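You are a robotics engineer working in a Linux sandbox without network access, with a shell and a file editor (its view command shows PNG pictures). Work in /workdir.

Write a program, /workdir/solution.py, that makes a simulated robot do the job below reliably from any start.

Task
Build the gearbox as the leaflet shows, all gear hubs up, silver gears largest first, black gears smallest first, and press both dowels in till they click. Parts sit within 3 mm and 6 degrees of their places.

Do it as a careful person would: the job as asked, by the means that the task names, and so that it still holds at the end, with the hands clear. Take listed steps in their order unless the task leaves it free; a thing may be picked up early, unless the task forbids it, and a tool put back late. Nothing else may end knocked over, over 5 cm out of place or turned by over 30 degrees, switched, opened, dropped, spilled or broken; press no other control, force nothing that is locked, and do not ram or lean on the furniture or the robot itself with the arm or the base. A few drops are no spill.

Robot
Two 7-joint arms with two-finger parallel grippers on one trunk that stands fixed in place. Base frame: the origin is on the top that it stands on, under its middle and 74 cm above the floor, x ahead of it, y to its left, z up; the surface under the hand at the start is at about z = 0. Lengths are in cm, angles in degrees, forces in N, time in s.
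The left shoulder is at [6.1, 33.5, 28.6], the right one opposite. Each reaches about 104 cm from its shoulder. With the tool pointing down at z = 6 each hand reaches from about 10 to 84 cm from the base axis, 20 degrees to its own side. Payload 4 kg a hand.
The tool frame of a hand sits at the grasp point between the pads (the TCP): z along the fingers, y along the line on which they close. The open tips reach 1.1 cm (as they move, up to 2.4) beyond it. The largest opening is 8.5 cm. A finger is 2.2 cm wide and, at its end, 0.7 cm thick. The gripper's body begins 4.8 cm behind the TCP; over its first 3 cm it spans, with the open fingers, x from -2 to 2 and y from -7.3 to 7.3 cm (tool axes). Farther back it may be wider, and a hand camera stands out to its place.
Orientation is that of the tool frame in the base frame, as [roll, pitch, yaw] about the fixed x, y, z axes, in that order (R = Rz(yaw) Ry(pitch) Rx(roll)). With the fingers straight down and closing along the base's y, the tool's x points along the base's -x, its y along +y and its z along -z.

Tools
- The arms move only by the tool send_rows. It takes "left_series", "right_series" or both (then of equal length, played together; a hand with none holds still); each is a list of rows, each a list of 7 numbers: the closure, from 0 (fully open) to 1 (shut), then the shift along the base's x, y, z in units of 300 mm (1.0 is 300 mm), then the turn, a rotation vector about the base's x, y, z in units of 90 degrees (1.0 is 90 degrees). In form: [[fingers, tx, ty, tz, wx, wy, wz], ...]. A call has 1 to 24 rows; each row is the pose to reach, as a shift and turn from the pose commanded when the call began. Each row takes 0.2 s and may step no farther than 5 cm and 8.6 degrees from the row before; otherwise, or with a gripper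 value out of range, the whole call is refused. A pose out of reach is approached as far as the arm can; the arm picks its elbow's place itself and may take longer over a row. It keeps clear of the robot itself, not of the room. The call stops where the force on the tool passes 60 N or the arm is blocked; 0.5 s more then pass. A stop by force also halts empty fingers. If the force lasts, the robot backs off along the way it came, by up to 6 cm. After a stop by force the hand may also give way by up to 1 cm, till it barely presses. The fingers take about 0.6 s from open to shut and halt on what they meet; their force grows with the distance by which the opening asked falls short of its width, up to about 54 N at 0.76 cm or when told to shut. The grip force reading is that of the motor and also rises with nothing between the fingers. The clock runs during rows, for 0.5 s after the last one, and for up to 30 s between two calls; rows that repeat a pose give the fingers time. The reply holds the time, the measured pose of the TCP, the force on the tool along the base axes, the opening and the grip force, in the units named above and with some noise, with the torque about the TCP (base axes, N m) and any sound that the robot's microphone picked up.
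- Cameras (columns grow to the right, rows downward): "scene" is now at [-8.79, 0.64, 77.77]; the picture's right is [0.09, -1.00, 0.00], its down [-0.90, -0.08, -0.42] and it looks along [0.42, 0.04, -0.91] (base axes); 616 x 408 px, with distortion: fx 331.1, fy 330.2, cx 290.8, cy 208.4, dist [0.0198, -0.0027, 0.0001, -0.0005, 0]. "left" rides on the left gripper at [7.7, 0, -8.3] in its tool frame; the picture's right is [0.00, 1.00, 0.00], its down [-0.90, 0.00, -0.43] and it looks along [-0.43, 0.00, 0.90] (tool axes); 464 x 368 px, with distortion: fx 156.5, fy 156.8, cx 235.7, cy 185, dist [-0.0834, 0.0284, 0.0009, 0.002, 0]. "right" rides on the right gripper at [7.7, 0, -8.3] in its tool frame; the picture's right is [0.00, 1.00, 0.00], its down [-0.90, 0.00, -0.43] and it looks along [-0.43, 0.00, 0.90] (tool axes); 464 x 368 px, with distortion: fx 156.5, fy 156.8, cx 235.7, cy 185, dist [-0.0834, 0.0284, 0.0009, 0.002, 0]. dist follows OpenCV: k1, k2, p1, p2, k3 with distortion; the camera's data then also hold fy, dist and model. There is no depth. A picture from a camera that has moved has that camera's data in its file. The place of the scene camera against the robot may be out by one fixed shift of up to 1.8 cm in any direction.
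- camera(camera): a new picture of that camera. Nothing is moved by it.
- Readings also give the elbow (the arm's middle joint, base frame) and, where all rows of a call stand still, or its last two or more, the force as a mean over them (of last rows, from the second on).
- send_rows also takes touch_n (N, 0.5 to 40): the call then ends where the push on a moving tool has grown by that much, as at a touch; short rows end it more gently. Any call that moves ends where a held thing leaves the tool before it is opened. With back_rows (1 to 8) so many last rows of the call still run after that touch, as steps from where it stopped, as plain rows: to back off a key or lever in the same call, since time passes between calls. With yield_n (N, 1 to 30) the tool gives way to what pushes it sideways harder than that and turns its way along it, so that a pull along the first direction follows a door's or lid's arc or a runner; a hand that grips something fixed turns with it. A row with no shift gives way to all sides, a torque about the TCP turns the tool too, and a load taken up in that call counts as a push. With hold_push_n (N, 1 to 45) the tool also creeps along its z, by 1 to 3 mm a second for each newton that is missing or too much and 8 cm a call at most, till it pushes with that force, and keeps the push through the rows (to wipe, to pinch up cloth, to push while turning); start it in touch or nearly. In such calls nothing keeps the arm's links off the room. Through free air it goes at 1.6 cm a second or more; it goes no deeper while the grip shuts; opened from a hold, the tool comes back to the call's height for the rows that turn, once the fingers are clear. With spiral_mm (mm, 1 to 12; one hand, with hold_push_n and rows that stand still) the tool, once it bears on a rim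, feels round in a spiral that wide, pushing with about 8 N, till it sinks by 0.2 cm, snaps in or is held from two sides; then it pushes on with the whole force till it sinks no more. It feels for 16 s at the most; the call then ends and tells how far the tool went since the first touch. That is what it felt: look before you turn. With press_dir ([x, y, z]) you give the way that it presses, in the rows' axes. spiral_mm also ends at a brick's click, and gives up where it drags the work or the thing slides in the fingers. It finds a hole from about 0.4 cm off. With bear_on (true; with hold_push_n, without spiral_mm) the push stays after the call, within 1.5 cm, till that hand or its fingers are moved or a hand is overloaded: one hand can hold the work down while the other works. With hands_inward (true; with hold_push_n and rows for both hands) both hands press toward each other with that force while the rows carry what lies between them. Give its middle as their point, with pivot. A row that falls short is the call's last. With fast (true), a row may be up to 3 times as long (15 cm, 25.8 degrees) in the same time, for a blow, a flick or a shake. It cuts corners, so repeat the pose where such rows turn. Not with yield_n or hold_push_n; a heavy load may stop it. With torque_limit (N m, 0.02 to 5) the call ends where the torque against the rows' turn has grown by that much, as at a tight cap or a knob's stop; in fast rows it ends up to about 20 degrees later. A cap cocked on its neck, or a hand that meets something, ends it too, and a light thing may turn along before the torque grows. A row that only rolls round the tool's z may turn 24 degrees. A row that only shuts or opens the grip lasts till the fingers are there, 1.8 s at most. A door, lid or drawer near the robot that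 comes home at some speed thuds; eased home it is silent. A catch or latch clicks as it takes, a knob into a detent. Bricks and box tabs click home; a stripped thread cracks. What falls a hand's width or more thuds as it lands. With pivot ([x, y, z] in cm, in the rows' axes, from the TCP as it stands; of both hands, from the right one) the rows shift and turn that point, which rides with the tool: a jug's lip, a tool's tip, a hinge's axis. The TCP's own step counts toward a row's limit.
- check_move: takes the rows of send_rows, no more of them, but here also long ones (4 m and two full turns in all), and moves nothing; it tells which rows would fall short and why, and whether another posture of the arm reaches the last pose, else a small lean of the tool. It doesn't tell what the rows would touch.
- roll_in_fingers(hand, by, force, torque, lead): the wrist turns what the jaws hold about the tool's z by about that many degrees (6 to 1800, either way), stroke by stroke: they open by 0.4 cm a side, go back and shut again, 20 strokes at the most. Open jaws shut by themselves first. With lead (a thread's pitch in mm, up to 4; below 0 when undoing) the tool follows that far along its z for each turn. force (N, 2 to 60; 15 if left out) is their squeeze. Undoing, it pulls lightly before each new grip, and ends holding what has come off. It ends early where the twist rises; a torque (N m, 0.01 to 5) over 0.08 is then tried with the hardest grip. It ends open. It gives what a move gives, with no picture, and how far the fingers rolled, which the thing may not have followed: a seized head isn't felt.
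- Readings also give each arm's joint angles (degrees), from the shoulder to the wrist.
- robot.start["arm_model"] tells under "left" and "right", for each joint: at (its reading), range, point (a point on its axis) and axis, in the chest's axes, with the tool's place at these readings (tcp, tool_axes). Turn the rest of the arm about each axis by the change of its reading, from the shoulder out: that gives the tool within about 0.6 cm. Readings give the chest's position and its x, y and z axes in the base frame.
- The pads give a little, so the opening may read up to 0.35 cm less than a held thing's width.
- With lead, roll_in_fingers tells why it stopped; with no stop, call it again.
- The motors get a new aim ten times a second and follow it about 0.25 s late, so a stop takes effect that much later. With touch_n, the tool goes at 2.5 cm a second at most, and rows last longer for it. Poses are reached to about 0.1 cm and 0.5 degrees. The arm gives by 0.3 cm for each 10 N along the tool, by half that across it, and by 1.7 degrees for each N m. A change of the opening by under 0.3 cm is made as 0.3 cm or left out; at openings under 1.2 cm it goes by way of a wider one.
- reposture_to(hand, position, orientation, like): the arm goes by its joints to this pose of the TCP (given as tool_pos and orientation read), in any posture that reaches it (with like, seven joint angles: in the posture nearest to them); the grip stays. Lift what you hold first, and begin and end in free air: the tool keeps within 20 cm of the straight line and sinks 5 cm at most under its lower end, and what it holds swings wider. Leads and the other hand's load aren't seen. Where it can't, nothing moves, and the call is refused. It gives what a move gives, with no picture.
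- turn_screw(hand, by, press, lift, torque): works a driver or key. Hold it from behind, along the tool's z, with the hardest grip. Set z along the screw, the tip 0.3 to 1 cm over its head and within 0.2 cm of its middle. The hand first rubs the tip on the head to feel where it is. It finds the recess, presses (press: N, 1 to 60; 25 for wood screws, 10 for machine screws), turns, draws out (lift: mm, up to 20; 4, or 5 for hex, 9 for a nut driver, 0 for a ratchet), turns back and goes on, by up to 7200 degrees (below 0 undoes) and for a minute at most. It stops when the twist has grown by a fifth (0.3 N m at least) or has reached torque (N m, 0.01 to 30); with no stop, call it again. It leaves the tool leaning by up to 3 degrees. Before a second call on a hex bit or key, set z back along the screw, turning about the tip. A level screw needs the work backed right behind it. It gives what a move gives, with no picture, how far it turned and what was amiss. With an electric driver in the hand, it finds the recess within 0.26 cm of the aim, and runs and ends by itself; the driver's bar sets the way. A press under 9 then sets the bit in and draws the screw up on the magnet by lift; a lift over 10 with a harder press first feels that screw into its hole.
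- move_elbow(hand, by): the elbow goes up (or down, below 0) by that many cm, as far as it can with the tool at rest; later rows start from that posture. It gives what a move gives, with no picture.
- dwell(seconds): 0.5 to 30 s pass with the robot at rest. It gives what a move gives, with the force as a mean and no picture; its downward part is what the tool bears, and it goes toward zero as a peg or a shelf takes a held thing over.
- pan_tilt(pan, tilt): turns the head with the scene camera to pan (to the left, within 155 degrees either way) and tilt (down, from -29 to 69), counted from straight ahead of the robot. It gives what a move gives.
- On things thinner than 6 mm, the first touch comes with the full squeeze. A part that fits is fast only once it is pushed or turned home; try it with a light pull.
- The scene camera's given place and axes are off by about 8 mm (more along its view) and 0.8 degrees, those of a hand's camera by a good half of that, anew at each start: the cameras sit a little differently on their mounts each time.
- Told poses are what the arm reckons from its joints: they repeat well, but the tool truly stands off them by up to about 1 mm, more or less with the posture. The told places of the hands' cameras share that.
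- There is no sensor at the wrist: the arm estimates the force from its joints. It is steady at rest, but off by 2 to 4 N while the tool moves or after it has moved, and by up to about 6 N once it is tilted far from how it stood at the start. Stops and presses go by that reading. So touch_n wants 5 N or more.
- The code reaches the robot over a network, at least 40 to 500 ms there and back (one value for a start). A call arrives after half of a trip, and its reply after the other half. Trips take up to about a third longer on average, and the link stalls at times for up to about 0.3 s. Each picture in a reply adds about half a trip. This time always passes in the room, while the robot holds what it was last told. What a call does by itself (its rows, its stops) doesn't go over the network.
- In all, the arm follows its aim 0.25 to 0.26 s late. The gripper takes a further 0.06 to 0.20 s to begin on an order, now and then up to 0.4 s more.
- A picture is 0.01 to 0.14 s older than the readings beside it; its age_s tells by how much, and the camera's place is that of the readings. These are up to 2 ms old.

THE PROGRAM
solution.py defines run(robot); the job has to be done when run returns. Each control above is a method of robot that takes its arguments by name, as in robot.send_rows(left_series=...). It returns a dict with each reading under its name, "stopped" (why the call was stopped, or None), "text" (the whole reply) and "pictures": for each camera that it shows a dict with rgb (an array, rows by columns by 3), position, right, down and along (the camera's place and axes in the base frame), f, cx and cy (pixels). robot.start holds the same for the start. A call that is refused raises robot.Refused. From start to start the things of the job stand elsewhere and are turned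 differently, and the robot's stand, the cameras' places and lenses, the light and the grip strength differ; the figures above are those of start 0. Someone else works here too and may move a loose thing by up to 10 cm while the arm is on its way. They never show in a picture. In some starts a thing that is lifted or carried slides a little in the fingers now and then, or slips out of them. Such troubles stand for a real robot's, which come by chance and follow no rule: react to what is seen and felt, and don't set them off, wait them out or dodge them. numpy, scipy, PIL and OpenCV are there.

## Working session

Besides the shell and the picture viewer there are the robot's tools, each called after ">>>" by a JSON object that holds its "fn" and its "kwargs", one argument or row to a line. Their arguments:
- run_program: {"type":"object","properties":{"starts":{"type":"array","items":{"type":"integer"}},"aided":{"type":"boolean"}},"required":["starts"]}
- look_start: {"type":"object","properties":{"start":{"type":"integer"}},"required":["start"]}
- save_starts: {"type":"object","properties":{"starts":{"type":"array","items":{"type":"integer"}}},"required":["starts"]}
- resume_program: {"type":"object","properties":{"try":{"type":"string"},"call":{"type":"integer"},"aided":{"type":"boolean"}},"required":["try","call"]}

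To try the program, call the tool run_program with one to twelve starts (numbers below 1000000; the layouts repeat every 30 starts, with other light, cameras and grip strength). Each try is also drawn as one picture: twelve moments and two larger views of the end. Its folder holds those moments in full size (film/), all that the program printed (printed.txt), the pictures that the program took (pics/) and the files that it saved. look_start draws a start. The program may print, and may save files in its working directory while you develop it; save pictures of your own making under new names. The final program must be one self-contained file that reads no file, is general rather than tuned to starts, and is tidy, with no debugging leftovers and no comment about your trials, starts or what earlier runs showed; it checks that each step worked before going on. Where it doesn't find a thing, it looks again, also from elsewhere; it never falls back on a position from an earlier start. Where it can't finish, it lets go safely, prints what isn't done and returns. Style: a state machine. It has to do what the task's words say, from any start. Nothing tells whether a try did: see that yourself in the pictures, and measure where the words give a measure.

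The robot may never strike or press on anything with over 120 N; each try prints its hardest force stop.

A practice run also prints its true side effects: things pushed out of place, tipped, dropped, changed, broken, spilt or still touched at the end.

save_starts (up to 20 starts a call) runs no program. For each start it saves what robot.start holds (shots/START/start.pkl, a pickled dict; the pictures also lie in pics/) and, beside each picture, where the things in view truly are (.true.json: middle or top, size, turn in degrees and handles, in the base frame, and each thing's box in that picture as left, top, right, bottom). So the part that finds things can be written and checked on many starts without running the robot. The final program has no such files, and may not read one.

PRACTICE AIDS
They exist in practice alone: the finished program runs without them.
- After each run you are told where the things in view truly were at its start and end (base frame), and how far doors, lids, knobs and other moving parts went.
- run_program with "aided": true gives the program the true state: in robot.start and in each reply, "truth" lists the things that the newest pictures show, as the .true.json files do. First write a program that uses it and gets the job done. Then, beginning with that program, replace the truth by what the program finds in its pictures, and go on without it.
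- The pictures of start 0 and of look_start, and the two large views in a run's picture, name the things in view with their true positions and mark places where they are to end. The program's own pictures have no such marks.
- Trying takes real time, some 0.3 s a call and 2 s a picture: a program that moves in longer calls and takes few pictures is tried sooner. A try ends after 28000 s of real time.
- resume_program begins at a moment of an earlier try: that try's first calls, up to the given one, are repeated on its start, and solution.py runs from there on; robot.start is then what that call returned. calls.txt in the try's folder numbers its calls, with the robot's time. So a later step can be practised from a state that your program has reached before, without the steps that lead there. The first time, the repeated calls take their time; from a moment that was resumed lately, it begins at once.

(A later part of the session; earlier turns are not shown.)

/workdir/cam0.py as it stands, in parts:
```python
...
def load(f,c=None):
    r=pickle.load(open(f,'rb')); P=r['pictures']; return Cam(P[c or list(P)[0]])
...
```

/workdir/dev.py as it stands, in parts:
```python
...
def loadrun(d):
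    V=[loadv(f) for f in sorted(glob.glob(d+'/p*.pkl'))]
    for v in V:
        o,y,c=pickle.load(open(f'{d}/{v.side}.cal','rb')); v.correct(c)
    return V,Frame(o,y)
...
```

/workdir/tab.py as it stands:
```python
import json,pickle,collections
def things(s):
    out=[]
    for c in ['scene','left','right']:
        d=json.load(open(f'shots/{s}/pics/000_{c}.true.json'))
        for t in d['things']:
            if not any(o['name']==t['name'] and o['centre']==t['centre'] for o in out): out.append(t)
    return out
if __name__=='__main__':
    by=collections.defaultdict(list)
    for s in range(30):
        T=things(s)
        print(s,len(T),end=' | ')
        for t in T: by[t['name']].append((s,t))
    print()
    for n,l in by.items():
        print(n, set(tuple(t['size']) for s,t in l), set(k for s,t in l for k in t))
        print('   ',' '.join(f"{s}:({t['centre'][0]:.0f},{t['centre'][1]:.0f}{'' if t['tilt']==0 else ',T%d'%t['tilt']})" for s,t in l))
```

```bash
cd /workdir; cat src/e_room.py src/f_plan.py
```

```text
# ---------------------------------------------------------------- the table

CELL, CORNER = 0.2, np.array([-12.0, -80.0])
GRID = lattice(CORNER[0] + CELL * np.arange(480), CORNER[1] + CELL * np.arange(800), [0]).reshape(480, 800, 3)
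TALL = 27.0
# Brightness, red over green and green over blue (as logarithms, balanced on the mat), and how much these vary.
TINTS = {"silver": ((-0.7, 0.0, 0.07), (0.45, 0.06, 0.08)), "black": ((-1.65, -0.03, 0.05), (0.55, 0.07, 0.12)),
         "brass": ((-1.1, 0.25, 0.75), (0.4, 0.12, 0.2)), "orange": ((-0.95, 0.45, 0.24), (0.35, 0.16, 0.15))}
SIDE_TINT = np.array([-0.65, -0.03, 0.18])      # upright metal mirrors the mat


def cells(points):
    index = np.round((points[..., :2] - CORNER) / CELL).astype(int)
    return np.clip(index[..., 0], 0, GRID.shape[0] - 1), np.clip(index[..., 1], 0, GRID.shape[1] - 1)


def footprint(frame, outline):
    corners = frame.to_base([(x, y, 0) for x, y, *_ in outline])
    drawn = np.round((corners[:, :2] - CORNER)[:, ::-1] / CELL * 16).astype(np.int32)
    return cv2.fillPoly(np.zeros(GRID.shape[:2], np.uint8), [drawn], 1, shift=4)


def disc(radius):
    reach = np.arange(-round(radius / CELL), round(radius / CELL) + 1) * CELL
    return (np.hypot(*np.meshgrid(reach, reach)) < radius + CELL / 2).astype(np.uint8)


def rectangle(length, width):
    return [(x * length / 2, y * width / 2) for x, y in ((-1, -1), (1, -1), (1, 1), (-1, 1))]


def section(views, z):
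    """For each cell at this height, how unlike the mat it looks in the picture where it looks most like it."""
    least = np.full(GRID.shape[:2], 9, np.float32)
    for view in views:
        near = np.linalg.norm(GRID + UP * z - view.position, axis=-1) < 48
        points = GRID[near] + UP * z
        oddness = view.sample(view.oddness, view.project(points))
        least[near] = np.minimum(least[near], np.where(view.beside_hand(points), oddness, 9))
    return least


def find_rack(views):
    """The wooden rack's frame, or None."""
    solid = cv2.resize((section(views, RACK_SIZE[2]) > 0.4).astype(np.float32), None, fx=0.5, fy=0.5,
                       interpolation=cv2.INTER_AREA)
    around = lattice(*[np.arange(-32, 33) * 2 * CELL] * 2, [0]).reshape(65, 65, 3)
    best = (0.6, None)
    for yaw in range(0, 180, 2):
        outside = (np.abs(around @ rot_z(yaw))[..., :2] - np.array(RACK_SIZE[:2]) / 2).max(-1)
        inner, outer = (-1.2 < outside) & (outside < 0), (0 < outside) & (outside < 1.2)
        match = cv2.matchTemplate(solid, (inner / inner.sum() - outer / outer.sum()).astype(np.float32), cv2.TM_CCORR)
        _, score, _, (column, row) = cv2.minMaxLoc(match)
        if score > best[0]:
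            best = score, Frame(GRID[2 * (row + 32), 2 * (column + 32)] + (CELL / 2, CELL / 2, 0), yaw)
    return best[1]


def face_points(part, eye):
    """Points on the part at which the eye sees its own colour."""
    kind = part.kind
    if kind.is_rod:
        return np.array([part.at(height) for height in np.linspace(0.2, 0.95, 12) * kind.length])
    radii = (0.95, max(kind.radius - 0.5, 1.1))
    face = np.concatenate([circle(radius, 1.0 * ((eye - part.middle) @ part.axis > 0)) for radius in radii])
    return part.foot + face @ np.array([*part.across(UP), part.axis])


def off_colour(part, views):
    """How far the colour at the part's place is from that of its kind; 0 where it may well be that."""
    seen = [np.median(view.sample(view.colour, view.project(face_points(part, view.position))), 0) for view in views]
    red, green, blue = tone = np.median(np.log(np.array(seen) + 0.02), 0)
    due, spread = TINTS[part.kind.colour]
    off = np.array([tone.mean(), red - green, green - blue]) - due - SIDE_TINT * part.kind.is_rod * part.axis[2] ** 2
    return float(np.linalg.norm(np.maximum(np.abs(off) - spread, 0) / (0.6, 0.15, 0.15)))


def mat_showing(part, views):
    """The share of the part's place at which some picture shows the bare mat."""
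    points = face_points(part, part.middle + 50 * UP)
    return float(np.any([(view.sample(view.oddness, view.project(points)) < 0.27) & ~view.behind_hand(points)
                         for view in views], 0).mean())


def freedoms_of(part, by):
    """The ways in which a part at rest may be off its guessed place."""
    on_end = abs(part.axis[2]) > 0.9
    return on_table(by) + ([] if on_end else [swivel(UP, 40 / part.kind.length + 2)])


def nearest_views(views, point, count=3):
    showing = [view for view in views if view.beside_hand(point)]
    return sorted(showing, key=lambda view: np.linalg.norm(view.position - point))[:count]


class Room:
    """What stands where on the table, as a survey has shown it and as the work has changed it since."""

    def __init__(self, views, case, fitted):
        self.views, self.case, self.fitted = views, case, fitted
        self.rack = find_rack(views)
        self.oddness = section(views, 1.0)
        known = cv2.dilate(footprint(case, PLATE), disc(0.4))
        if self.rack:
            known |= footprint(self.rack, rectangle(RACK_SIZE[0] + 0.8, RACK_SIZE[1] + 0.8))
        solid = (self.oddness > 0.27).astype(np.uint8) & ~known
        bulky = cv2.morphologyEx(solid, cv2.MORPH_OPEN, np.ones((25, 25), np.uint8))
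        tall = cv2.morphologyEx(solid & (section(views, 8.0) > 0.27), cv2.MORPH_OPEN, disc(1.2))
        bulky = cv2.dilate(bulky, disc(0.4)) | cv2.dilate(tall & cv2.dilate(bulky, disc(7)), disc(1.0))
        self.small = cv2.morphologyEx(solid & ~bulky, cv2.MORPH_OPEN, np.ones((2, 2), np.uint8))
        self.fixed = self.fixed_heights(bulky)
        self.loose = []

    def fixed_heights(self, bulky):
        case, local = self.case, self.case.to_local(GRID)
        beyond = (bulky > 0) & (local[..., 0] > 10) & (np.abs(local[..., 1]) < 58)
        leaflet = beyond & beyond[GRID[:, 0, 0] < case.origin[0] + 30].any(0) & (np.abs(local[..., 1] - 4) < 32)
        heights = np.where(beyond, TALL, 4.0 * bulky)
        heights[leaflet] = np.minimum(1.8 * CELL * np.cumsum(leaflet, 0), TALL)[leaflet]
        rim = footprint(case, RIM)
        layers = [(footprint(case, PLATE), PLATE_Z), (rim, SEAT_Z), (cv2.morphologyEx(rim, cv2.MORPH_GRADIENT, disc(0.25)), RIM_Z),
                  (rim & (np.abs(local[..., 1] - 7.2) < 0.3), RIM_Z)]
        layers += [(footprint(case, circle(0.68) + (*middle, 0)), z) for places, z in ((BOLTS, 1.4), (LUGS, RIM_Z))
                   for middle in places]
        layers += [(footprint(case, circle(1.04) + (*PLACES[name], 0)), BOSS_Z) for name in ("near boss", "far boss")]
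        layers += [(footprint(Frame(np.array([6.0, y, 0]), 0), circle(4.8)), TALL) for y in (-33, 33)]
        layers.append((footprint(Frame(np.array([-3.0, 0, 0]), 0), rectangle(14, 7)), TALL))
        if self.rack:
            layers.append((footprint(self.rack, rectangle(*RACK_SIZE[:2])), RACK_SIZE[2]))
        for mask, z in layers:
            heights = np.maximum(heights, mask * z)
        return heights.astype(np.float32)

    def guesses(self, kinds):
        """For each thing that may be a part, the ways in which a kind could be resting there and how ill its size fits."""
        rings, rods = ([kind for kind in kinds if kind.is_rod == rod] for rod in (False, True))
        rest = cv2.morphologyEx(self.small, cv2.MORPH_CLOSE, disc(0.2))
        for outline in cv2.findContours(rest, cv2.RETR_EXTERNAL, cv2.CHAIN_APPROX_SIMPLE)[0]:
            cv2.fillPoly(rest, [outline], 1)
        while True:
            _, radius, _, (column, row) = cv2.minMaxLoc(cv2.distanceTransform(rest, cv2.DIST_L2, 0) * CELL)
            if radius < 1.15:
                break
            cv2.circle(rest, (column, row), round((radius + 0.35) / CELL), 0, -1)
            yield [(standing(kind, GRID[row, column]), 0.3 * max(abs(radius - 0.1 - kind.radius) - 0.1, 0))
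                   for kind in rings if abs(kind.radius - radius) < 0.8]
        count, labels = cv2.connectedComponents(cv2.morphologyEx(rest, cv2.MORPH_OPEN, np.ones((2, 2), np.uint8)))
        for points in (GRID[labels == label] for label in range(1, count)):
            if len(points) * CELL ** 2 < 0.4:
                continue
            along = np.linalg.svd(points - points.mean(0), full_matrices=False)[2][0]
            reach = (points - points.mean(0)) @ along
            middle, length = points.mean(0) + along * (reach.min() + reach.max()) / 2, np.ptp(reach)
            turns = {"shaft": (0, 180), "dowel": (0, 30, 60, 90, 120, 150)}
            yield ([(lying(kind, middle, heading(along) + by), 0.02 * abs(kind.length - length))
                    for kind in rods if abs(kind.length - length) < 2.2 for by in turns[kind.form]]
                   + [(standing(kind, middle), 0.06 * (kind.form == "dowel") + 0.2 * (kind.length > 8)) for kind in rods if length < 3.2])
        if self.rack:
            for x in (-8, -3, 3, 8):
                yield [(standing(kind, self.rack.to_base((x, 0, 0.7))), 0.0) for kind in rods if kind.form == "shaft"]

    def judge(self, guess):
        """The guess fitted to the pictures, and how badly it matches them."""
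        views = nearest_views(self.views, guess.middle)
        if not views:
            return guess, math.inf
        part, score = fit(guess, views, freedoms_of(guess, 0.8))
        views = nearest_views(self.views, guess.middle, 5)
        sunk = (self.fixed[cells(part.middle + circle(0.35))] > part.middle[2] + 0.1).mean()
        return part, 0.22 * off_colour(part, views[:4]) + 0.4 * mat_showing(part, views) + 0.3 * sunk - score

    def find_parts(self, kinds):
        """Decides which of the things seen is which part."""
        things = []
        for guesses in self.guesses({replace(kind, place="") for kind in kinds}):
            best = {}
            for guess, misfit in guesses:
                part, cost = self.judge(guess)
                if cost + misfit < best.get(part.kind.name, (None, 0.0))[1]:
                    best[part.kind.name] = part, cost + misfit
            things += [best] * bool(best)
        likeliest = [min(thing.values(), key=lambda option: option[1]) for thing in things]
        things = [thing for thing, (part, cost) in zip(things, likeliest) if not any(
            less < cost and apart(part.middle, rival.middle) < rival.kind.radius + 0.3 for rival, less in likeliest)]
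        costs = np.array([[thing.get(kind.name, (None, 0.0))[1] for thing in things] + [0.0] for kind in kinds])
        self.loose = [replace(things[j][kinds[i].name][0], kind=kinds[i])
                      for i, j in zip(*linear_sum_assignment(costs)) if costs[i, j] < -0.2]
        return things

    def part(self, kind):
        return next((part for part in self.loose if part.kind == kind), None)

    def free_spots(self):
        """Places on the table with the most room around them."""
        room = cv2.distanceTransform((self.heights().bare == 0).astype(np.uint8), cv2.DIST_L2, 5) * CELL
        spots = lattice(range(22, 50, 3), range(-48, 49, 4), [0])
        return spots[np.argsort(-np.minimum(room[cells(spots)], 7) + 0.02 * np.abs(spots[:, 1]))[:16]]

    def seat(self, kind, case=None):
        """The part in its place in the case."""
        return Part(kind, (case or self.case).to_base((*PLACES[kind.place], kind.seated)), UP)

    def heights(self, without=None):
        heights = self.fixed.copy()
        for part in self.loose + [self.seat(kind) for kind in self.fitted]:
            if part is not without:
                skin = part.skin(0.18)
                np.maximum.at(heights, cells(skin), skin[:, 2])
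        return Heights(heights)


class Heights:
    """How high things stand at each place, and so whether a hand is clear of them."""
    MARGINS = (0.2, 0.4, 0.8, 1.6)

    def __init__(self, heights):
        self.bare = heights
        self.grown = [cv2.dilate(heights, disc(margin)) for margin in self.MARGINS]

    def gaps(self, points, level):
        """How far each point could go straight down and still keep that level's margin."""
        below = self.grown[level][cells(points)]
        return points[..., 2] - below - (below > 0) * self.MARGINS[level] * 0.4

    def headroom(self, points, level=0):
        return float(self.gaps(points, level).min())

    def tightness(self, points):
        """0 with ample room, more the closer the points come to anything, and infinite where they touch."""
        crowded = [(self.gaps(points, level) < 0).sum() for level in range(4)]
        return math.inf if crowded[0] else float(np.sqrt(crowded[1:]) @ (0.6, 0.2, 0.05))


# ---------------------------------------------------------------- planning

YAWS = range(0, 360, 15)
LEANS = (0, 12, -12, 24, -24, 34, -34)


@dataclass
class Grip:
    """A way for an arm to hold a part: the part in the tool's axes, and its width between the fingers."""
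    arm: Arm
    held: Part
    width: float

    @property
    def opening(self):
        return round(self.width + (1.4 if self.held.kind.is_rod else 1.0), 1)

    @property
    def lean(self):
        """The lean of the hand at which the part stands upright."""
        return heading((-self.held.axis[2], -self.held.axis[0]))

    @property
    def hand(self):
        """Points on the hand with the fingers open and with them shut on the part."""
        return np.concatenate([hand_points(self.opening), hand_points(round(self.width, 1))])

    @property
    def part(self):
        return self.held.in_base(self.arm.pose)

    def pose(self, part, yaw):
        """The hand's pose at this yaw that brings what it holds to the given part's place."""
        along = rot_z(-yaw) @ part.axis
        axes = facing(yaw, wrap(self.lean - heading((along[2], along[0]))))
        return part.middle - axes @ self.held.middle, axes

    def hover(self, part, yaw):
        """The pose from which the hand comes down on the part."""
        pose = self.pose(part, yaw)
        return raised(pose, 1.5 + part.skin()[:, 2].max() - placed(self.hand, pose)[:, 2].min())


def pinches(part):
    """Where the fingertips can close on a part: the point, the part's width there, the leans that suit and a cost."""
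    kind, up = part.kind, part.axis * np.sign(part.axis[2] + 1e-6)
    if not kind.is_rod:
        yield part.at(0.5) - up * 0.38, 2 * kind.radius, LEANS, 0.0
        if kind.form == "gear" and part.axis[2] > 0.9:
            yield part.at(1.08), 2 * kind.discs[1][0], (0,), 4.0
    elif abs(part.axis[2]) > 0.7:
        yield part.middle + up * (kind.length / 2 - (1.6 if kind.form == "shaft" else 0.9)), 2 * kind.discs[-1][0], LEANS, 0.0
    elif kind.form == "shaft":
        yield part.at(max(kind.discs[1][1] + 1.45, 0.45 * kind.length)) - UP * 0.7, 2 * kind.discs[2][0], LEANS, 0.0
    else:
        yield part.at(0.05) - UP * 0.48, 2 * kind.radius, (0,), 0.0
        yield part.middle - UP * 0.48, 2 * kind.radius, LEANS, 0.0


def pinching(arm, part, point, width, axes, sidelong=0.0):
    """The grip that has the fingertips at the point."""
    return Grip(arm, part.in_tool((point - axes @ (sidelong, 0, tip_reach(width)), axes)), width)


def grips(arm, part, heights):
    """Every way in which the arm can take the part where it is: the cost, the grip and the hand's yaw."""
    tilted = abs(part.axis[2]) < 0.97
    yaws = [heading(part.axis), heading(-part.axis)] if tilted else YAWS
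    ways = [part] + [Part(part.kind, part.at(part.kind.length), -part.axis)] * (part.kind.form not in ("shaft", "gear"))
    for way in ways if tilted else [max(ways, key=lambda way: way.axis[2])]:
        for point, width, leans, cost in pinches(way):
            for yaw, lean in lattice(yaws, leans):
                sidelong = 0.0 if part.kind.is_rod and not tilted else float(np.clip(lean / 40, -0.5, 0.5))
                grip = pinching(arm, way, point, width, facing(yaw, lean), sidelong)
                pose = grip.pose(way, yaw)
                effort = arm.effort(pose, raised(pose, 6)) + 0.05 * max(-arm.sign * point[1], 0)
                if effort == math.inf:
                    continue
                hand = placed(grip.hand, pose)
                lift = max(0.0, 0.11 - heights.headroom(hand))
                if lift < 0.4:
                    grip.held = way.in_tool(raised(pose, lift))
                    yield cost + effort + abs(lean) / 15 + 4 * lift + heights.tightness(hand + UP * lift), grip, yaw


def seating(grip, seat, heights):
    """The best way to bring the held part to its seat: the cost, the yaw, and how far above it the hand has to stop."""
    best, most = (math.inf, 0, 0), {"gear": 2.0, "ring": 1.5, "bearing": 0.6}.get(seat.kind.form, 0.2)
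    if abs(grip.lean) > 45:
        return best
    for yaw in YAWS:
        pose = grip.pose(seat, yaw)
        effort = grip.arm.effort(pose, raised(pose, 16 - seat.foot[2]))
        if effort < math.inf:
            hand = placed(grip.hand, pose)
            short = max(0.0, 0.01 - heights.headroom(hand))
            if short < most:
                best = min(best, (effort + 0.5 * short + heights.tightness(hand + UP * short), yaw, short))
    return best


def can_hand_over(grip):
    """Whether the other hand can take the part from this grip and have it upright."""
    kind = grip.held.kind
    if kind.is_rod:
        return abs(abs(grip.lean) - 90) < (8 if kind.form == "dowel" else 15) and abs(grip.held.at(kind.length)[0]) > 2.1
    return kind.form == "gear" and abs(grip.lean) > 150


def meetings(grip, taker, heights):
    """Places for a handover, the best first: the cost, the giver's pose, the taker's grip and its yaw."""
    giver, kind, found = grip.arm, grip.held.kind, []
    upright = standing(kind, (0, 0, 0))
    point, width, *_ = list(pinches(upright))[-1]
    taking = pinching(taker, upright, point, width, facing(0))
    for x, y, z, aside in lattice(range(14, 43, 7), range(-24, 25, 8), (15, 19, 24, 30), range(-60, 61, 15)):
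        yaw = aside - 90 * giver.sign + 180 * (-120 < grip.lean < 0)
        axis = UP if kind.is_rod else rot_z(yaw)[:, 0]
        part = Part(kind, np.array([x, y, z]) - axis * kind.length / 2, axis)
        giving = grip.pose(part, yaw)
        cost = giver.effort(giving, backed(giving, 5))
        if cost < math.inf:
            cost += 0.15 * z + 3 * over_case(giver.case, part.middle, margin=4) + heights.tightness(placed(grip.hand, giving))
            for other_yaw in (yaw - 90, yaw + 90) if kind.is_rod else (yaw + 180,):
                pose = taking.pose(part, other_yaw)
                total = cost + taker.effort(pose, backed(pose, 5)) + heights.tightness(placed(taking.hand, pose))
                found += [(total, giving, taking, other_yaw)] * bool(total < math.inf)
    return sorted(found, key=lambda meeting: meeting[0])


def over_case(case, points, margin=0.5):
    local = case.to_local(points)[..., :2]
    return ((local > np.min(PLATE, 0) - margin) & (local < np.max(PLATE, 0) + margin)).all(-1)


def route(arm, start, goal, points, heights, loaded):
    """The best clear way between two poses, as its cost and its poses; a load is kept low, and beside the case."""
    best, ends = (math.inf, None), (start[0][2], goal[0][2])
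    for bulge in (0, 6, -6, 12, -12):
        level_way = arm.arc(raised(start, -ends[0]), raised(goal, -ends[1]), bulge, fineness=3)
        swept = np.array([placed(points, pose) for pose in level_way])
        track = np.array([position for position, _ in level_way])
        length = np.linalg.norm(np.diff(track, axis=0), axis=1) @ (1 + 8 * loaded * over_case(arm.case, track[1:]))
        for level, caution in ((3, 0.0), (1, 3.0)):
            z = max(0.8 - heights.headroom(swept, level), min(ends) if loaded else min(max(ends), 20))
            way = [raised(pose, z) for pose in level_way[::3]]
            cost = caution + 0.15 * (max(z - ends[0], 0) + max(z - ends[1], 0)) + 0.03 * length + arm.effort(*way[1:])
            if cost < best[0]:
                best = cost, way[:1] + way + way[-1:] + [goal]
    return best
```

```bash
cd /workdir; cat src/g_job.py; cat rec.py; cat dev.py; cat mv.sh
```

```text
# ---------------------------------------------------------------- the job

# Stations of the left hand as x, y, z, yaw and lean; the right hand's are their mirror images.
PARK = (30, 58, 32, 215, 0)
CASE_LOOKS = [(24, 2, 30, 180, 0), (30, 12, 32, 180, 0), (20, -8, 32, 160, 0)]
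TOUR = [(11, 8, 22, 100, 20), (26, 2, 22, 180, 0), (44, 12, 22, 180, 0), (48, 40, 22, 115, 0), (22, 33, 22, 180, 25),
        (30, 52, 22, 215, 0), (10, 58, 22, 260, 25)]
MOST_TRIES = 7

State = Enum("State", "SET_UP SURVEY CHOOSE PICK HAND_OVER SET_ASIDE INSERT PRESS RECOVER FINISH END")


class Job:
    """The state machine: each state is a method that returns the next state."""

    def __init__(self, robot):
        self.robot = robot
        self.arms = [Arm(robot, "left"), Arm(robot, "right")]
        self.room = None
        self.fitted = []
        self.kind = None        # the part in work,
        self.grip = None        # how it is or will be held,
        self.yaw = 0.0          # and the hand's yaw for taking it or seating it
        self.in_hand = False
        self.tries = Counter()
        self.bad_grips = []

    def run(self):
        state = State.SET_UP
        while state is not State.END:
            try:
                state = getattr(self, state.name.lower())()
            except (Mishap, self.robot.Refused) as trouble:
                print(f"{state.name} {self.kind.name if self.kind else ''}: {trouble}")
                self.in_hand &= not isinstance(trouble, Dropped)
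                self.tries[self.kind] += 1
                state = State.END if state is State.FINISH else State.RECOVER
        undone = [f"{kind.name} ({kind.place})" for kind in KINDS if kind not in self.fitted]
        print("Not fitted: " + ", ".join(undone) if undone else "The gearbox is built.")

    # ---- moving about

    def other(self, arm):
        return self.arms[arm is self.arms[0]]

    def travel(self, arm, goal):
        """Moves the hand, with what it holds, to a pose by a clear way."""
        loaded = self.in_hand and arm is self.grip.arm
        points = self.loaded_hand() if loaded else hand_points(round(arm.gap, 1))
        way = route(arm, arm.aim, goal, points, self.room.heights(), loaded)[1]
        if way is None:
            raise Mishap(f"no clear way for the {arm.side} arm")
        arm.raise_elbow()
        arm.follow(way, hold=3)

    def loaded_hand(self):
        return np.concatenate([hand_points(round(self.grip.width, 1)), self.grip.held.skin(0.7)])

    def park(self, arm):
        if np.linalg.norm(arm.position - arm.station(*PARK)[0]) > 1:
            self.travel(arm, arm.station(*PARK))

    def look_from(self, arm, pose):
        arm.follow(arm.arc(arm.aim, pose), hold=3)
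        return arm.look()

    def tour(self, arm, stations):
        """Pictures from above all that stands on the table; the arm ends parked."""
        arm.shift(UP * max(22 - arm.position[2], 0))
        arm.grip(0)
        arm.raise_elbow()
        views = [self.look_from(arm, arm.station(*station)) for station in stations]
        arm.follow(arm.arc(arm.aim, arm.station(*PARK)))
        return views

    # ---- finding things

    def set_up(self):
        """Finds the case, and from its marks how each hand's camera truly sits."""
        for arm in self.arms:
            arm.shift(UP * (36 - arm.position[2]))
            arm.reposture(arm.station(*PARK))
        views = []
        for arm in self.arms:
            arm.grip(0)
            for station in CASE_LOOKS:
                high = [self.look_from(arm, arm.station(*station))]
                score, case = find_case(high[0])
                if score > 0.08:
                    break
            else:
                raise Mishap("the case is not in sight")
            close = []
            for z, yaw in ((22, 180), (13, 195), (12, 90), (13, 20), (22, 90)):
                axes = facing(yaw * arm.sign)
                (high if z > 20 else close).append(self.look_from(arm, (case.to_base((0, 3, z)) - 4 * axes[:, 0], axes)))
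            around = self.tour(arm, TOUR)
            case, correction, _ = calibrate(high, case, np.zeros(6))
            for _ in range(2):
                case, correction, miss = calibrate(high + close + around, case, correction)
            if miss > 0.5:
                raise Mishap(f"the {arm.side} camera's pictures of the case do not agree")
            arm.case, arm.correction = case, correction
            views += high + close + around
        self.map_room(views)
        return State.CHOOSE

    def survey(self):
        arms = sorted(self.arms, key=lambda arm: -np.linalg.norm(arm.position - arm.station(*PARK)[0]))
        self.park(arms[1])
        self.map_room([view for arm in arms for view in self.tour(arm, TOUR)])
        return State.CHOOSE

    def map_room(self, views):
        left, right = (arm.case for arm in self.arms)
        self.room = Room(views, Frame((left.origin + right.origin) / 2, (left.yaw + right.yaw) / 2), self.fitted)
        self.room.find_parts([kind for kind in KINDS if kind not in self.fitted])

    def check_hold(self):
        """Looks at how the part sits in the fingers now."""
        arm = self.grip.arm
        if arm.gap < self.grip.width - 0.6:
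            raise Dropped("the fingers are empty")
        x, y, z = arm.axes.T
        part, score = fit(self.grip.part, [arm.look()], [slide(x, 1.0), slide(z, 1.0), swivel(y, 12)])
        self.grip.held = part.in_tool(arm.pose)

    # ---- the states of one part

    def after(self, grip, heights):
        """What has to follow once the part is held so, and the cost of that."""
        cost = seating(grip, self.room.seat(grip.held.kind), heights)[0]
        return min([(cost, State.INSERT), (6.0 if can_hand_over(grip) else math.inf, State.HAND_OVER), (25.0, State.SET_ASIDE)],
                   key=lambda option: option[0])

    def best_grip(self, part):
        """The grip and yaw for taking a part at the least cost, counting what follows; None where there is none."""
        heights, later, options = self.room.heights(without=part), {}, []
        for cost, grip, yaw in (option for arm in self.arms for option in grips(arm, part, heights)):
            key = grip.arm, round(grip.lean), grip.width, can_hand_over(grip)
            if key not in later:
                later[key] = self.after(grip, heights)[0]
            failures = sum(arm is grip.arm and kind == part.kind and abs(wrap(yaw - bad_yaw)) < 25
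                           for arm, kind, bad_yaw in self.bad_grips)
            options.append((cost + later[key] + 5 * failures, grip, yaw))
        heights = self.room.heights()
        for _, grip, yaw in sorted(options, key=lambda option: option[0]):
            if route(grip.arm, grip.arm.station(*PARK), grip.hover(part, yaw), hand_points(grip.opening), heights, False)[1]:
                return grip, yaw

    def choose(self):
        """Takes up the next part of the leaflet's first unfinished step."""
        pending = next((left for step in STEPS if (left := [kind for kind in step if kind not in self.fitted])), [])
        if not pending:
            return State.FINISH
        for self.kind in pending:
            part = self.room.part(self.kind)
            if part and (plan := self.best_grip(part)):
                self.grip, self.yaw = plan
                return State.PICK
        raise Mishap("no finger room at it" if part else "it is not in sight")

    def pick(self):
        grip, arm, part = self.grip, self.grip.arm, self.room.part(self.kind)
        self.bad_grips.append((arm, self.kind, self.yaw))
        self.park(self.other(arm))
        arm.grip(grip.opening)
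        self.travel(arm, grip.hover(part, self.yaw))
        view = arm.look()
        seen, score = fit(part, [view], freedoms_of(part, 1.0))
        if score < 0.15:
            raise Mishap("it is not where it was seen")
        tilted = abs(part.axis[2]) < 0.97
        yaw = self.yaw + tilted * wrap(heading(seen.axis) - heading(part.axis))
        arm.settle(grip.hover(seen, yaw))
        if arm.go(grip.pose(seen, yaw), hold=2, touch_n=7):
            raise Mishap("the fingers met something on the way down")
        arm.grip(0)
        if not -0.5 < arm.gap - grip.width < 0.25:
            gap = arm.gap
            arm.grip(max(grip.opening, gap + 1))
            raise Mishap(f"the fingers closed to {gap:.2f} cm, not to {grip.width:.2f}")
        self.bad_grips.pop()
        self.room.loose.remove(part)
        self.in_hand = True
        return self.after(grip, self.room.heights())[1]

    def hand_over(self):
        """Stands a lying rod on end, or turns a gear over, by passing it to the other hand."""
        giver, taker, heights = self.grip.arm, self.other(self.grip.arm), self.room.heights()
        for _, giving, taking, yaw in meetings(self.grip, taker, heights)[:40]:
            if route(giver, giver.aim, giving, self.loaded_hand(), heights, True)[1]:
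                break
        else:
            return State.SET_ASIDE
        taker.grip(taking.opening)
        self.travel(giver, giving)
        self.check_hold()
        if not can_hand_over(self.grip):
            return State.SET_ASIDE
        if self.kind.is_rod:
            giving = self.grip.pose(standing(self.kind, self.grip.part.foot), heading(giving[1][:, 2]))
        giver.settle(giving)
        part = self.grip.part
        part = part.moved(taker.case.to_base(giver.case.to_local(part.middle)) - part.middle)
        pose = taking.pose(part, yaw)
        self.travel(taker, backed(pose, 12))
        taker.settle(backed(pose, 2.5))
        if taker.go(pose, hold=2, touch_n=7):
            taker.go(backed(pose, 12))
            raise Mishap("the hands met")
        taker.grip(0)
        if abs(taker.gap - taking.width) > 0.4:
            taker.grip(taking.opening)
            taker.go(backed(pose, 12))
            raise Mishap("the other hand did not get hold of it")
        giver.grip(self.grip.opening + 0.8)
        self.grip = taking
        giver.go(backed(giving, 6))
        self.park(giver)
        return State.INSERT

    def set_aside(self):
        """Puts the part down on a free place, to be taken anew."""
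        grip, arm, heights = self.grip, self.grip.arm, self.room.heights()
        self.tries[self.kind] += 1
        self.park(self.other(arm))
        lean = min((wrap(grip.lean - rest) for rest in ((0, 90, -90) if self.kind.is_rod else (0, 180))), key=abs)
        options = []
        for spot in self.room.free_spots():
            for yaw in YAWS:
                axes = facing(yaw, lean)
                pose = spot - axes @ grip.held.middle, axes
                pose = raised(pose, -placed(self.loaded_hand(), pose)[:, 2].min())
                axis = axes @ grip.held.axis
                retaking = pose[0], facing(heading(axis) if abs(axis[2]) < 0.7 else 180)
                cost = arm.effort(pose) + min(each.effort(retaking) for each in self.arms) + 0.02 * apart(spot, arm.position)
                options.append((cost + heights.tightness(placed(grip.hand, raised(pose, 0.2))), pose))
        pose = min(options, key=lambda option: option[0])[1]
        self.travel(arm, raised(pose, 1.5))
        self.let_go(1.6)
        self.room.loose.append(at_rest(grip.held.in_base(pose)))
        return State.CHOOSE if self.tries[self.kind] < MOST_TRIES else State.FINISH

    def let_go(self, depth):
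        """Lowers the part till something bears it, and opens the fingers."""
        arm = self.grip.arm
        arm.shift(-UP * depth, touch_n=6)
        arm.grip(self.grip.opening)
        self.in_hand = False
        arm.shift(UP * 4)

    def approach(self):
        """Brings the part to the side of the case, looks at it there, and gives the way to seat it."""
        grip, arm, heights = self.grip, self.grip.arm, self.room.heights()
        seat, options = self.room.seat(self.kind, arm.case), []
        above = grip.pose(seat.moved(UP * (self.kind.entry + 0.8 - self.kind.seated)), seating(grip, seat, heights)[1])
        for side in (-11.5, 11.5):
            beside = above[0] + at_height(arm.case.to_base((side, PLACES[self.kind.place][1], 0)) - seat.foot, 0), above[1]
            cost, way = route(arm, beside, above, self.loaded_hand(), heights, True)
            if way:
                options.append((cost + route(arm, arm.aim, way[0], self.loaded_hand(), heights, True)[0], way[0]))
        self.travel(arm, min(options, key=lambda option: option[0], default=(0, above))[1])
        self.check_hold()
        return seating(grip, seat, heights)

    def insert(self):
        grip, arm, kind = self.grip, self.grip.arm, self.kind
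        seat = self.room.seat(kind, arm.case)
        for attempt in range(3):
            cost, self.yaw, short = self.approach()
            if cost == math.inf:
                return State.SET_ASIDE
            above, home = (grip.pose(seat.moved(UP * by), self.yaw) for by in (kind.entry + 0.8 - kind.seated, short or -0.3))
            self.travel(arm, above)
            arm.settle(above)
            touched = arm.go(home, hold=2, touch_n=8)
            if attempt and kind.entry - grip.part.foot[2] < 0.15:
                arm.go(arm.aim, hold=3, hold_push_n=10, spiral_mm=5, press_dir=[0, 0, -1])
            if touched and grip.part.foot[2] > kind.seated + short + 0.2 and kind.entry - grip.part.foot[2] > 0.1:
                arm.go((at_height(arm.aim[0], home[0][2]), arm.aim[1]), hold=2, touch_n=18)
            if kind.entry - grip.part.foot[2] > (0.25 if kind.form == "dowel" else 0.6):
                break
            arm.go((at_height(arm.aim[0], above[0][2]), arm.aim[1]))
        else:
            raise Mishap("it does not go in")
        seated = abs(grip.part.foot[2] - kind.seated) < 0.2 and kind.form not in ("bearing", "dowel")
        arm.grip(grip.opening)
        self.in_hand = False
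        self.fitted.append(kind)
        arm.go((at_height(arm.aim[0], above[0][2] + 1.5), arm.aim[1]))
        return State.CHOOSE if seated else State.PRESS

    def press(self):
        """Pushes the part home with the fingertips, and feels that it is there."""
        arm, kind = self.grip.arm, self.kind
        gap = 0.0 if kind.is_rod else 1.6
        top = self.room.seat(kind, arm.case).at(kind.length) + UP * tip_reach(gap)
        above = at_height(top, max(top[2] + 2.5, kind.entry + 4)), facing(self.yaw)
        self.fitted.remove(kind)
        arm.shift(UP * max(above[0][2] - arm.position[2], 0))
        arm.grip(gap)
        arm.settle(above)
        if not arm.go((top - UP * 0.5, above[1]), hold=2, touch_n=8):
            raise Mishap("it is not in its place")
        clicked = False
        while arm.force[2] < 50 and arm.position[2] > top[2] - 0.5:
            home = arm.position[2] < top[2] + 0.2
            if clicked or home and arm.force[2] > {"dowel": 45, "bearing": 25}.get(kind.form, -9):
                break
            arm.shift(-UP * 0.2, hold=2)
            clicked = kind.form == "dowel" and "snap" in arm.text
        proud = arm.position[2] - top[2]
        arm.go(above)
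        if abs(proud) > 0.3:
            raise Mishap(f"it stands {proud:.2f} cm proud")
        self.fitted.append(kind)
        return State.CHOOSE

    # ---- trouble and the end

    def recover(self):
        if self.tries[self.kind] >= MOST_TRIES:
            return State.FINISH
        if self.room is None:
            return State.SET_UP
        return State.SET_ASIDE if self.in_hand else State.SURVEY

    def finish(self):
        if self.in_hand:
            self.let_go(30)
        for arm in self.arms:
            self.park(arm)
        return State.END


def run(robot):
    Job(robot).run()


# ---- development recorder
import pickle as _pk, time as _time, sys as _sys
np.set_printoptions(precision=2,suppress=True,linewidth=200)
class _Rec:
    def __init__(s,r): s.r=r; s.start=r.start; s.Refused=r.Refused; s.n=0; s.calls=0; s.last=r.start; s.truth=[]; s.job=None
    def tag(s):
        f=_sys._getframe(); names=[]
        while f:
            if isinstance(f.f_locals.get('self'),Job) and f.f_code.co_name not in('run','<listcomp>','<genexpr>'): names.append(f.f_code.co_name)
            f=f.f_back
        return '.'.join(names[::-1])
    def __getattr__(s,name):
        f=getattr(s.r,name)
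        def call(**kw):
            r=f(**kw); s.calls+=1; J=s.job; kn=J.kind.name if J and J.kind else ''
            if name=='camera':
                s.n+=1; T=r.get('truth'); s.truth=(T['things'] if isinstance(T,dict) else T) or []
                ex={}
                if J:
                    ex=dict(kind=(J.kind.name,J.kind.place) if J.kind else None,fitted=[(k.name,k.place) for k in J.fitted],held=(J.grip.held.foot,J.grip.held.axis,J.grip.width) if J.grip else None,
                        loose=[(p.kind.name,p.kind.place,p.foot,p.axis) for p in J.room.loose] if J.room else [],call=s.calls)
                    for a in J.arms:
                        if a.case: _pk.dump((a.case.origin,a.case.yaw,a.correction),open(a.side+'.cal','wb'))
                _pk.dump(dict(pictures=r['pictures'],truth=s.truth,tag=s.tag(),ex=ex,state={k:v for k,v in s.last.items() if k not in('pictures','truth')}),open('p%03d.pkl'%s.n,'wb'))
                with open('moves.txt','a') as o: print(s.calls,'PIC',s.n,s.tag(),file=o)
            elif name!='check_move':
                s.last=r
                h=kw.get('hand') or ('left' if 'left_series' in kw else 'right')
                ex=[l[:150] for l in r['text'].split('\n') if not l.startswith(('left_','right_','chest','head','time','left joints','right joints'))]
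                foot=''
                if J and J.in_hand and J.grip.arm.side==h:
                    foot='foot %.2f'%J.grip.held.in_base((np.array(r[h+'_tool_pos']),Rotation.from_euler('xyz',r[h+'_orientation'],degrees=True).as_matrix())).foot[2]
                with open('moves.txt','a') as o: print(s.calls,r['time'],s.tag(),'['+kn+']',h[0],name[:4],{k:v for k,v in kw.items() if k in('touch_n','hold_push_n','spiral_mm')} or '',r[h+'_tool_pos'],[round(x) for x in r[h+'_orientation']],'F',r[h+'_ft_force'],'gap',r[h+'_finger_gap'],foot,'j',[round(x) for x in r[h+'_joint angles']],ex or '',file=o)
            return r
        return call
def run(robot):
    R=_Rec(robot); R.job=J=Job(R)
    try: J.run()
    finally:
        for a in J.arms:
            if a.case: _pk.dump((a.case.origin,a.case.yaw,a.correction),open(a.side+'.cal','wb'))
        print('time',R.last['time'],'calls',R.calls,'pics',R.n,'cpu %.0f'%_time.process_time())
import glob,pickle,time,sys,os
exec(''.join(open(f).read() for f in sorted(glob.glob('/workdir/src/[a-g]_*.py'))))
np.set_printoptions(precision=2,suppress=True,linewidth=200)
from tab import things
def loadv(f):
    r=pickle.load(open(f,'rb')); h=list(r['pictures'])[0]; S=r['state']
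    pose=np.array(S[h+'_tool_pos']),Rotation.from_euler('xyz',S[h+'_orientation'],degrees=True).as_matrix(); v=View(r['pictures'][h],pose,S[h+'_finger_gap'],np.zeros(6)); v.side=h; v.tag=r.get('tag'); v.truth=r.get('truth'); v.file=f; v.state=S
    v.pose=np.array(S[h+'_tool_pos']),Rotation.from_euler('xyz',S[h+'_orientation'],degrees=True).as_matrix()
    return v
def gam(im,g=.7): return np.ascontiguousarray((255*np.clip(im,0,1)**g).astype(np.uint8)[...,::-1])
def loadrun(d):
    V=[loadv(f) for f in sorted(glob.glob(d+'/p*.pkl'))]
    for v in V:
        o,y,c=pickle.load(open(f'{d}/{v.side}.cal','rb')); v.correct(c)
    return V,Frame(o,y)
def alltruth(V):
    T=[]
    for v in V:
        for t in v.truth or []:
            if not any(o['name']==t['name'] and apart(o['centre'],t['centre'])<.3 for o in T) and any(k.name==t['name'] for k in KINDS): T.append(t)
    return T
def crop(v,parts,c=None,size=56,z=3,draw=True):
    u=v.project(parts[0].middle if c is None else c); im=cv2.resize(cv2.getRectSubPix(gam(v.colour),(size,size),tuple(map(float,u))),None,fx=z,fy=z,interpolation=cv2.INTER_CUBIC)
    for p,col in zip(parts,((0,0,255),(255,255,0),(0,255,255))):
        if not draw: break
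        e=p.edges(v.position); e=e[~v.behind_hand(e).any(1)]
        for q in ((v.project(e[:,::2])-u+(size-1)/2+.5)*z-.5).reshape(-1,2): cv2.circle(im,tuple(np.round(q).astype(int).tolist()),1,col,-1)
    return im
def sheet(ims,n,f='v/a.png'):
    ims=list(ims)+[ims[0]*0]*(-len(ims)%n); cv2.imwrite(f,np.vstack([np.hstack(ims[i:i+n]) for i in range(0,len(ims),n)]))
#!/bin/bash
# mv.sh dir from to
awk -v a=$2 -v b=$3 '$1>=a && $1<=b' $1/moves.txt | sed -E "s/ send//; s/\[[a-z]+ [a-z ]+\]//; s/ j \[[^]]*\]//; s/'touch_n': /t/; s/, /,/g; s/  +/ /g" | cut -c1-${4:-210}
```

```bash
cd /workdir; ./mv.sh runs/022_start61 62 125 190; cat runs/022_start61/printed.txt | head -20
```

```text
62 118.0 set_up.tour.look_from [] r [30.02,-52.0,22.01] [-180,0,-35] F [0.8,-0.4,0.3] gap 0.0 
63 PIC 25 set_up.tour.look_from
64 121.0 set_up.tour.look_from [] r [10.05,-57.92,22.02] [180,25,-80] F [-0.2,-0.5,0.2] gap 0.0 
65 PIC 26 set_up.tour.look_from
66 123.7 set_up.tour [] r [30.07,-57.91,32.01] [-180,0,-35] F [0.3,-1.2,-0.1] gap 0.0 
67 141.6 pick r [30.04,-57.92,32.01] [-180,0,-35] F [0.5,-1.5,-0.3] gap 2.6 
68 145.4 pick.travel r [40.37,-41.03,11.47] [-180,0,-15] F [-0.7,0.8,0.3] gap 2.6 
69 PIC 27 pick
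70 147.0 pick r [40.37,-41.04,11.47] [-180,0,-15] F [-0.7,0.8,0.4] gap 2.6 
71 149.2 pick r {t7} [40.37,-41.06,8.37] [-180,0,-15] F [-0.6,-1.1,0.6] gap 2.6 
72 150.8 pick r [40.36,-41.06,8.37] [-180,0,-15] F [-0.7,-1.2,0.7] gap 1.2 
73 155.3 insert.approach.travel r [44.88,-12.35,16.04] [-180,0,0] F [0.6,-1.1,-0.4] gap 1.2 foot 7.67 
74 PIC 28 insert.approach.check_hold
75 161.0 insert.travel r [31.7,-12.25,13.6] [180,-2,135] F [-0.1,-1.8,-0.2] gap 1.2 foot 4.99 
76 161.9 insert.travel r [31.73,-12.25,13.63] [180,-2,135] F [0.0,-1.9,-0.2] gap 1.2 foot 5.02 
77 163.3 insert r [31.72,-12.25,13.62] [180,-2,135] F [-0.1,-1.8,-0.2] gap 1.2 foot 5.01 
78 164.5 insert r [31.72,-12.36,13.57] [-180,-2,135] F [0.1,-1.6,-0.8] gap 1.2 foot 4.96 
79 165.9 insert r {t8} [31.72,-12.38,12.56] [-180,-1,135] F [0.3,-0.5,1.0] gap 1.2 foot 3.95 ["stopped in row 1 (right hand): the force on the tool changed by as much as was asked; the comma
80 167.1 insert r {t18} [31.75,-12.33,12.54] [-180,-1,135] F [0.3,-1.1,-0.3] gap 1.2 foot 3.93 ["stopped in row 1 (right hand): the force on the tool changed by as much as was asked; the com
81 168.1 insert r [31.7,-12.35,13.62] [-180,-1,135] F [0.5,-1.1,-0.8] gap 1.2 foot 5.01 
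82 170.9 insert.approach.travel r [21.83,-12.37,15.24] [-180,-1,135] F [0.0,-1.8,0.4] gap 1.2 foot 6.63 
83 PIC 29 insert.approach.check_hold
84 174.1 insert.travel r [32.03,-12.66,13.08] [-180,-2,135] F [-0.3,-0.7,0.1] gap 1.2 foot 5.01 
85 175.5 insert r [32.03,-12.66,13.07] [-180,-2,135] F [-0.3,-0.7,0.1] gap 1.2 foot 5.00 
86 177.2 insert r {t8} [32.03,-12.57,11.3] [180,-2,135] F [0.6,2.1,-1.4] gap 1.2 foot 3.23 ["stopped in row 1 (right hand): the force on the tool changed by as much as was asked; the command
87 178.6 insert r {t18} [32.06,-12.46,10.62] [180,-2,135] F [-1.0,2.5,9.6] gap 1.2 foot 2.55 
88 180.4 insert r [32.05,-12.46,10.62] [180,-2,135] F [0.6,-1.8,-1.0] gap 2.55 foot 2.55 
89 181.4 insert r [32.02,-12.69,14.61] [-180,-3,135] F [0.2,-1.2,0.7] gap 2.55 
90 182.4 press r [32.02,-12.69,14.73] [-180,-3,135] F [-0.4,-1.4,0.7] gap 2.55 
91 183.9 press r [32.0,-12.68,14.83] [-180,-3,135] F [-0.8,-1.3,1.0] gap 0.0 
92 185.3 press r [31.69,-12.48,14.79] [-180,0,135] F [0.9,-0.6,0.2] gap 0.0 
93 186.4 press r [31.77,-12.3,14.79] [-180,0,135] F [0.0,-0.4,0.2] gap 0.0 
94 188.6 press r {t8} [31.77,-12.3,12.2] [-180,0,135] F [0.4,-1.1,1.3] gap 0.0 ["stopped in row 3 (right hand): the force on the tool changed by as much as was asked; the commanded pose now 
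95 189.5 press r [31.74,-12.36,14.81] [-180,0,135] F [0.8,-2.0,-0.3] gap 0.0 
96 191.3 pick r [31.75,-12.35,14.83] [-180,0,135] F [0.9,-2.0,-0.3] gap 2.6 
97 196.7 pick.travel r [47.03,-32.87,15.2] [-180,0,0] F [1.7,-0.4,-0.4] gap 2.6 
98 197.5 pick.travel r [47.03,-32.87,15.21] [-180,0,0] F [1.7,-0.4,-0.4] gap 2.6 
99 PIC 30 pick
100 199.0 pick r [47.03,-32.87,15.2] [-180,0,0] F [1.6,-0.5,-0.4] gap 2.6 
101 200.2 pick r [46.99,-32.84,15.21] [-180,0,0] F [1.0,-0.6,-0.4] gap 2.6 
102 202.4 pick r {t7} [46.92,-32.84,12.04] [-180,0,0] F [-0.8,-1.6,0.5] gap 2.6 
103 204.0 pick r [46.93,-32.84,12.05] [-180,0,0] F [-0.8,-1.6,0.7] gap 1.2 
104 208.5 insert.approach.travel r [44.83,-7.91,18.02] [180,0,-30] F [0.1,-1.0,-1.3] gap 1.2 foot 6.65 
105 PIC 31 insert.approach.check_hold
106 214.2 insert.travel r [33.57,-8.65,17.31] [180,-6,105] F [0.5,-1.5,-1.5] gap 1.2 foot 4.97 
107 215.1 insert.travel r [33.58,-8.66,17.33] [180,-6,105] F [0.4,-1.5,-1.5] gap 1.2 foot 4.99 
108 216.5 insert r [33.58,-8.66,17.33] [180,-6,105] F [0.4,-1.5,-1.4] gap 1.2 foot 4.99 
109 218.2 insert r {t8} [33.57,-8.64,15.46] [180,-6,105] F [-0.9,-1.1,2.1] gap 1.2 foot 3.12 ["stopped in row 1 (right hand): the force on the tool changed by as much as was asked; the comma
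110 219.5 insert r {t18} [33.67,-8.59,15.44] [-180,-6,105] F [-1.3,-1.8,2.1] gap 1.2 foot 3.10 ["stopped in row 2 (right hand): the force on the tool changed by as much as was asked; the com
111 220.8 insert r [33.67,-8.59,15.43] [-180,-6,105] F [-1.0,-1.6,2.0] gap 2.55 foot 3.09 
112 221.8 insert r [33.64,-8.63,18.95] [-180,-6,105] F [0.3,-1.1,-0.4] gap 2.55 
113 222.8 press r [33.64,-8.62,18.92] [-180,-6,105] F [0.3,-1.1,-0.5] gap 2.55 
114 224.3 press r [33.64,-8.62,18.92] [-180,-6,105] F [0.2,-1.2,-0.6] gap 0.0 
115 225.7 press r [33.38,-7.94,17.81] [180,0,105] F [0.8,-1.0,0.0] gap 0.0 
116 226.9 press r [33.4,-7.82,17.83] [-180,0,105] F [0.9,-1.1,0.0] gap 0.0 
117 229.0 press r {t8} [33.33,-7.82,14.86] [-180,0,105] F [0.1,-0.1,0.6] gap 0.0 
118 230.2 survey.tour r [33.34,-7.83,21.98] [-180,0,105] F [0.5,-0.8,0.3] gap 0.0 
119 231.4 survey.tour r [33.36,-7.86,21.94] [-180,0,105] F [0.5,-0.9,0.3] gap 0.0 
120 234.3 survey.tour.look_from r [11.01,-7.96,22.01] [-180,20,80] F [-0.1,-0.7,0.6] gap 0.0 
121 PIC 32 survey.tour.look_from
122 238.0 survey.tour.look_from r [25.99,-2.0,22.05] [-180,0,0] F [0.0,0.3,-0.2] gap 0.0 
123 PIC 33 survey.tour.look_from
124 240.9 survey.tour.look_from r [44.02,-11.94,22.06] [-180,0,0] F [0.4,-0.1,0.6] gap 0.0 
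125 PIC 34 survey.tour.look_from
PRESS silver layshaft: it is not in its place
CHOOSE silver layshaft: it is not in sight
CHOOSE silver layshaft: it is not in sight
CHOOSE silver layshaft: it is not in sight
CHOOSE silver layshaft: it is not in sight
CHOOSE silver layshaft: it is not in sight
CHOOSE silver layshaft: it is not in sight
Not fitted: silver layshaft (lay), kick pinion (kick), largest silver gear (lay), kick ratchet (kick), small black gear (main), large silver gear (lay), medium black gear (main), medium silver gear (lay), large black gear (main), small silver gear (lay), sealed bearing (main), sealed bearing (lay), hollow dowel (near boss), hollow dowel (far boss)
time 706.7 calls 354 pics 118 cpu 97
```

```bash
cd /workdir; cat > h.py <<'E'
from dev import *
for d in sys.argv[1:]:
    V,case=loadrun(d)
    for v in V:
        r=pickle.load(open(v.file,'rb')); ex=r['ex']
        if 'pick' in v.tag or 'check_hold' in v.tag:
            name=ex['kind'][0]
            T=[t for t in v.truth if t['name']==name]
            print(v.file[-8:],v.tag,name,v.side,'held',ex['held'][0],ex['held'][1], 'gap',v.gap)
            for t in T[:2]: print('    ',{k:t[k] for k in t if k not in('name',)})
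E
python h.py runs/022_start61 | cut -c1-250 | head -40
```

```text
p027.pkl pick short kick spindle right held [0.   0.   8.37] [-0.  0. -1.] gap 2.6
     {'centre': [40.4, -41.0, 3.8], 'size': [2.1, 2.1, 7.5], 'yaw': 75.0, 'tilt': 0, 'foot_top_z': [0.0, 7.5]}
p028.pkl insert.approach.check_hold short kick spindle right held [0.   0.   8.37] [-0.  0. -1.] gap 1.2
     {'centre': [45.0, -12.3, 11.4], 'size': [2.1, 2.1, 7.5], 'yaw': 90.0, 'tilt': 1, 'foot_top_z': [7.6, 15.2]}
p029.pkl insert.approach.check_hold short kick spindle right held [-0.26  0.    8.61] [ 0.03  0.   -1.  ] gap 1.2
     {'centre': [21.7, -12.3, 10.6], 'size': [2.1, 2.1, 7.5], 'yaw': -135.0, 'tilt': 2, 'foot_top_z': [6.9, 14.4]}
p030.pkl pick silver layshaft right held [ 0.    0.   11.37] [-0.  0. -1.] gap 2.6
     {'centre': [47.1, -32.8, 6.0], 'size': [2.1, 2.1, 10.5], 'yaw': -94.0, 'tilt': 0, 'foot_top_z': [0.7, 11.2]}
p031.pkl insert.approach.check_hold silver layshaft right held [ 0.    0.   11.37] [-0.  0. -1.] gap 1.2
     {'centre': [45.0, -8.0, 11.9], 'size': [2.1, 2.1, 10.5], 'yaw': -124.0, 'tilt': 0, 'foot_top_z': [6.6, 17.2]}
p046.pkl pick black mainshaft right held [ 0.    0.   12.77] [-0.  0. -1.] gap 2.6
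     {'centre': [47.5, -27.8, 6.7], 'size': [2.6, 2.6, 11.9], 'yaw': -94.0, 'tilt': 0, 'foot_top_z': [0.7, 12.6]}
p047.pkl insert.approach.check_hold black mainshaft right held [ 0.    0.   12.77] [-0.  0. -1.] gap 1.15
     {'centre': [44.8, -3.7, 12.6], 'size': [2.6, 2.6, 11.9], 'yaw': -80.0, 'tilt': 0, 'foot_top_z': [6.6, 18.6]}
p048.pkl insert.approach.check_hold black mainshaft right held [ 0.53 -0.   11.66] [-0.17  0.   -0.98] gap 1.15
     {'centre': [44.8, -3.7, 11.6], 'size': [2.6, 2.6, 11.9], 'yaw': -80.0, 'tilt': 13, 'foot_top_z': [5.5, 17.8]}
```

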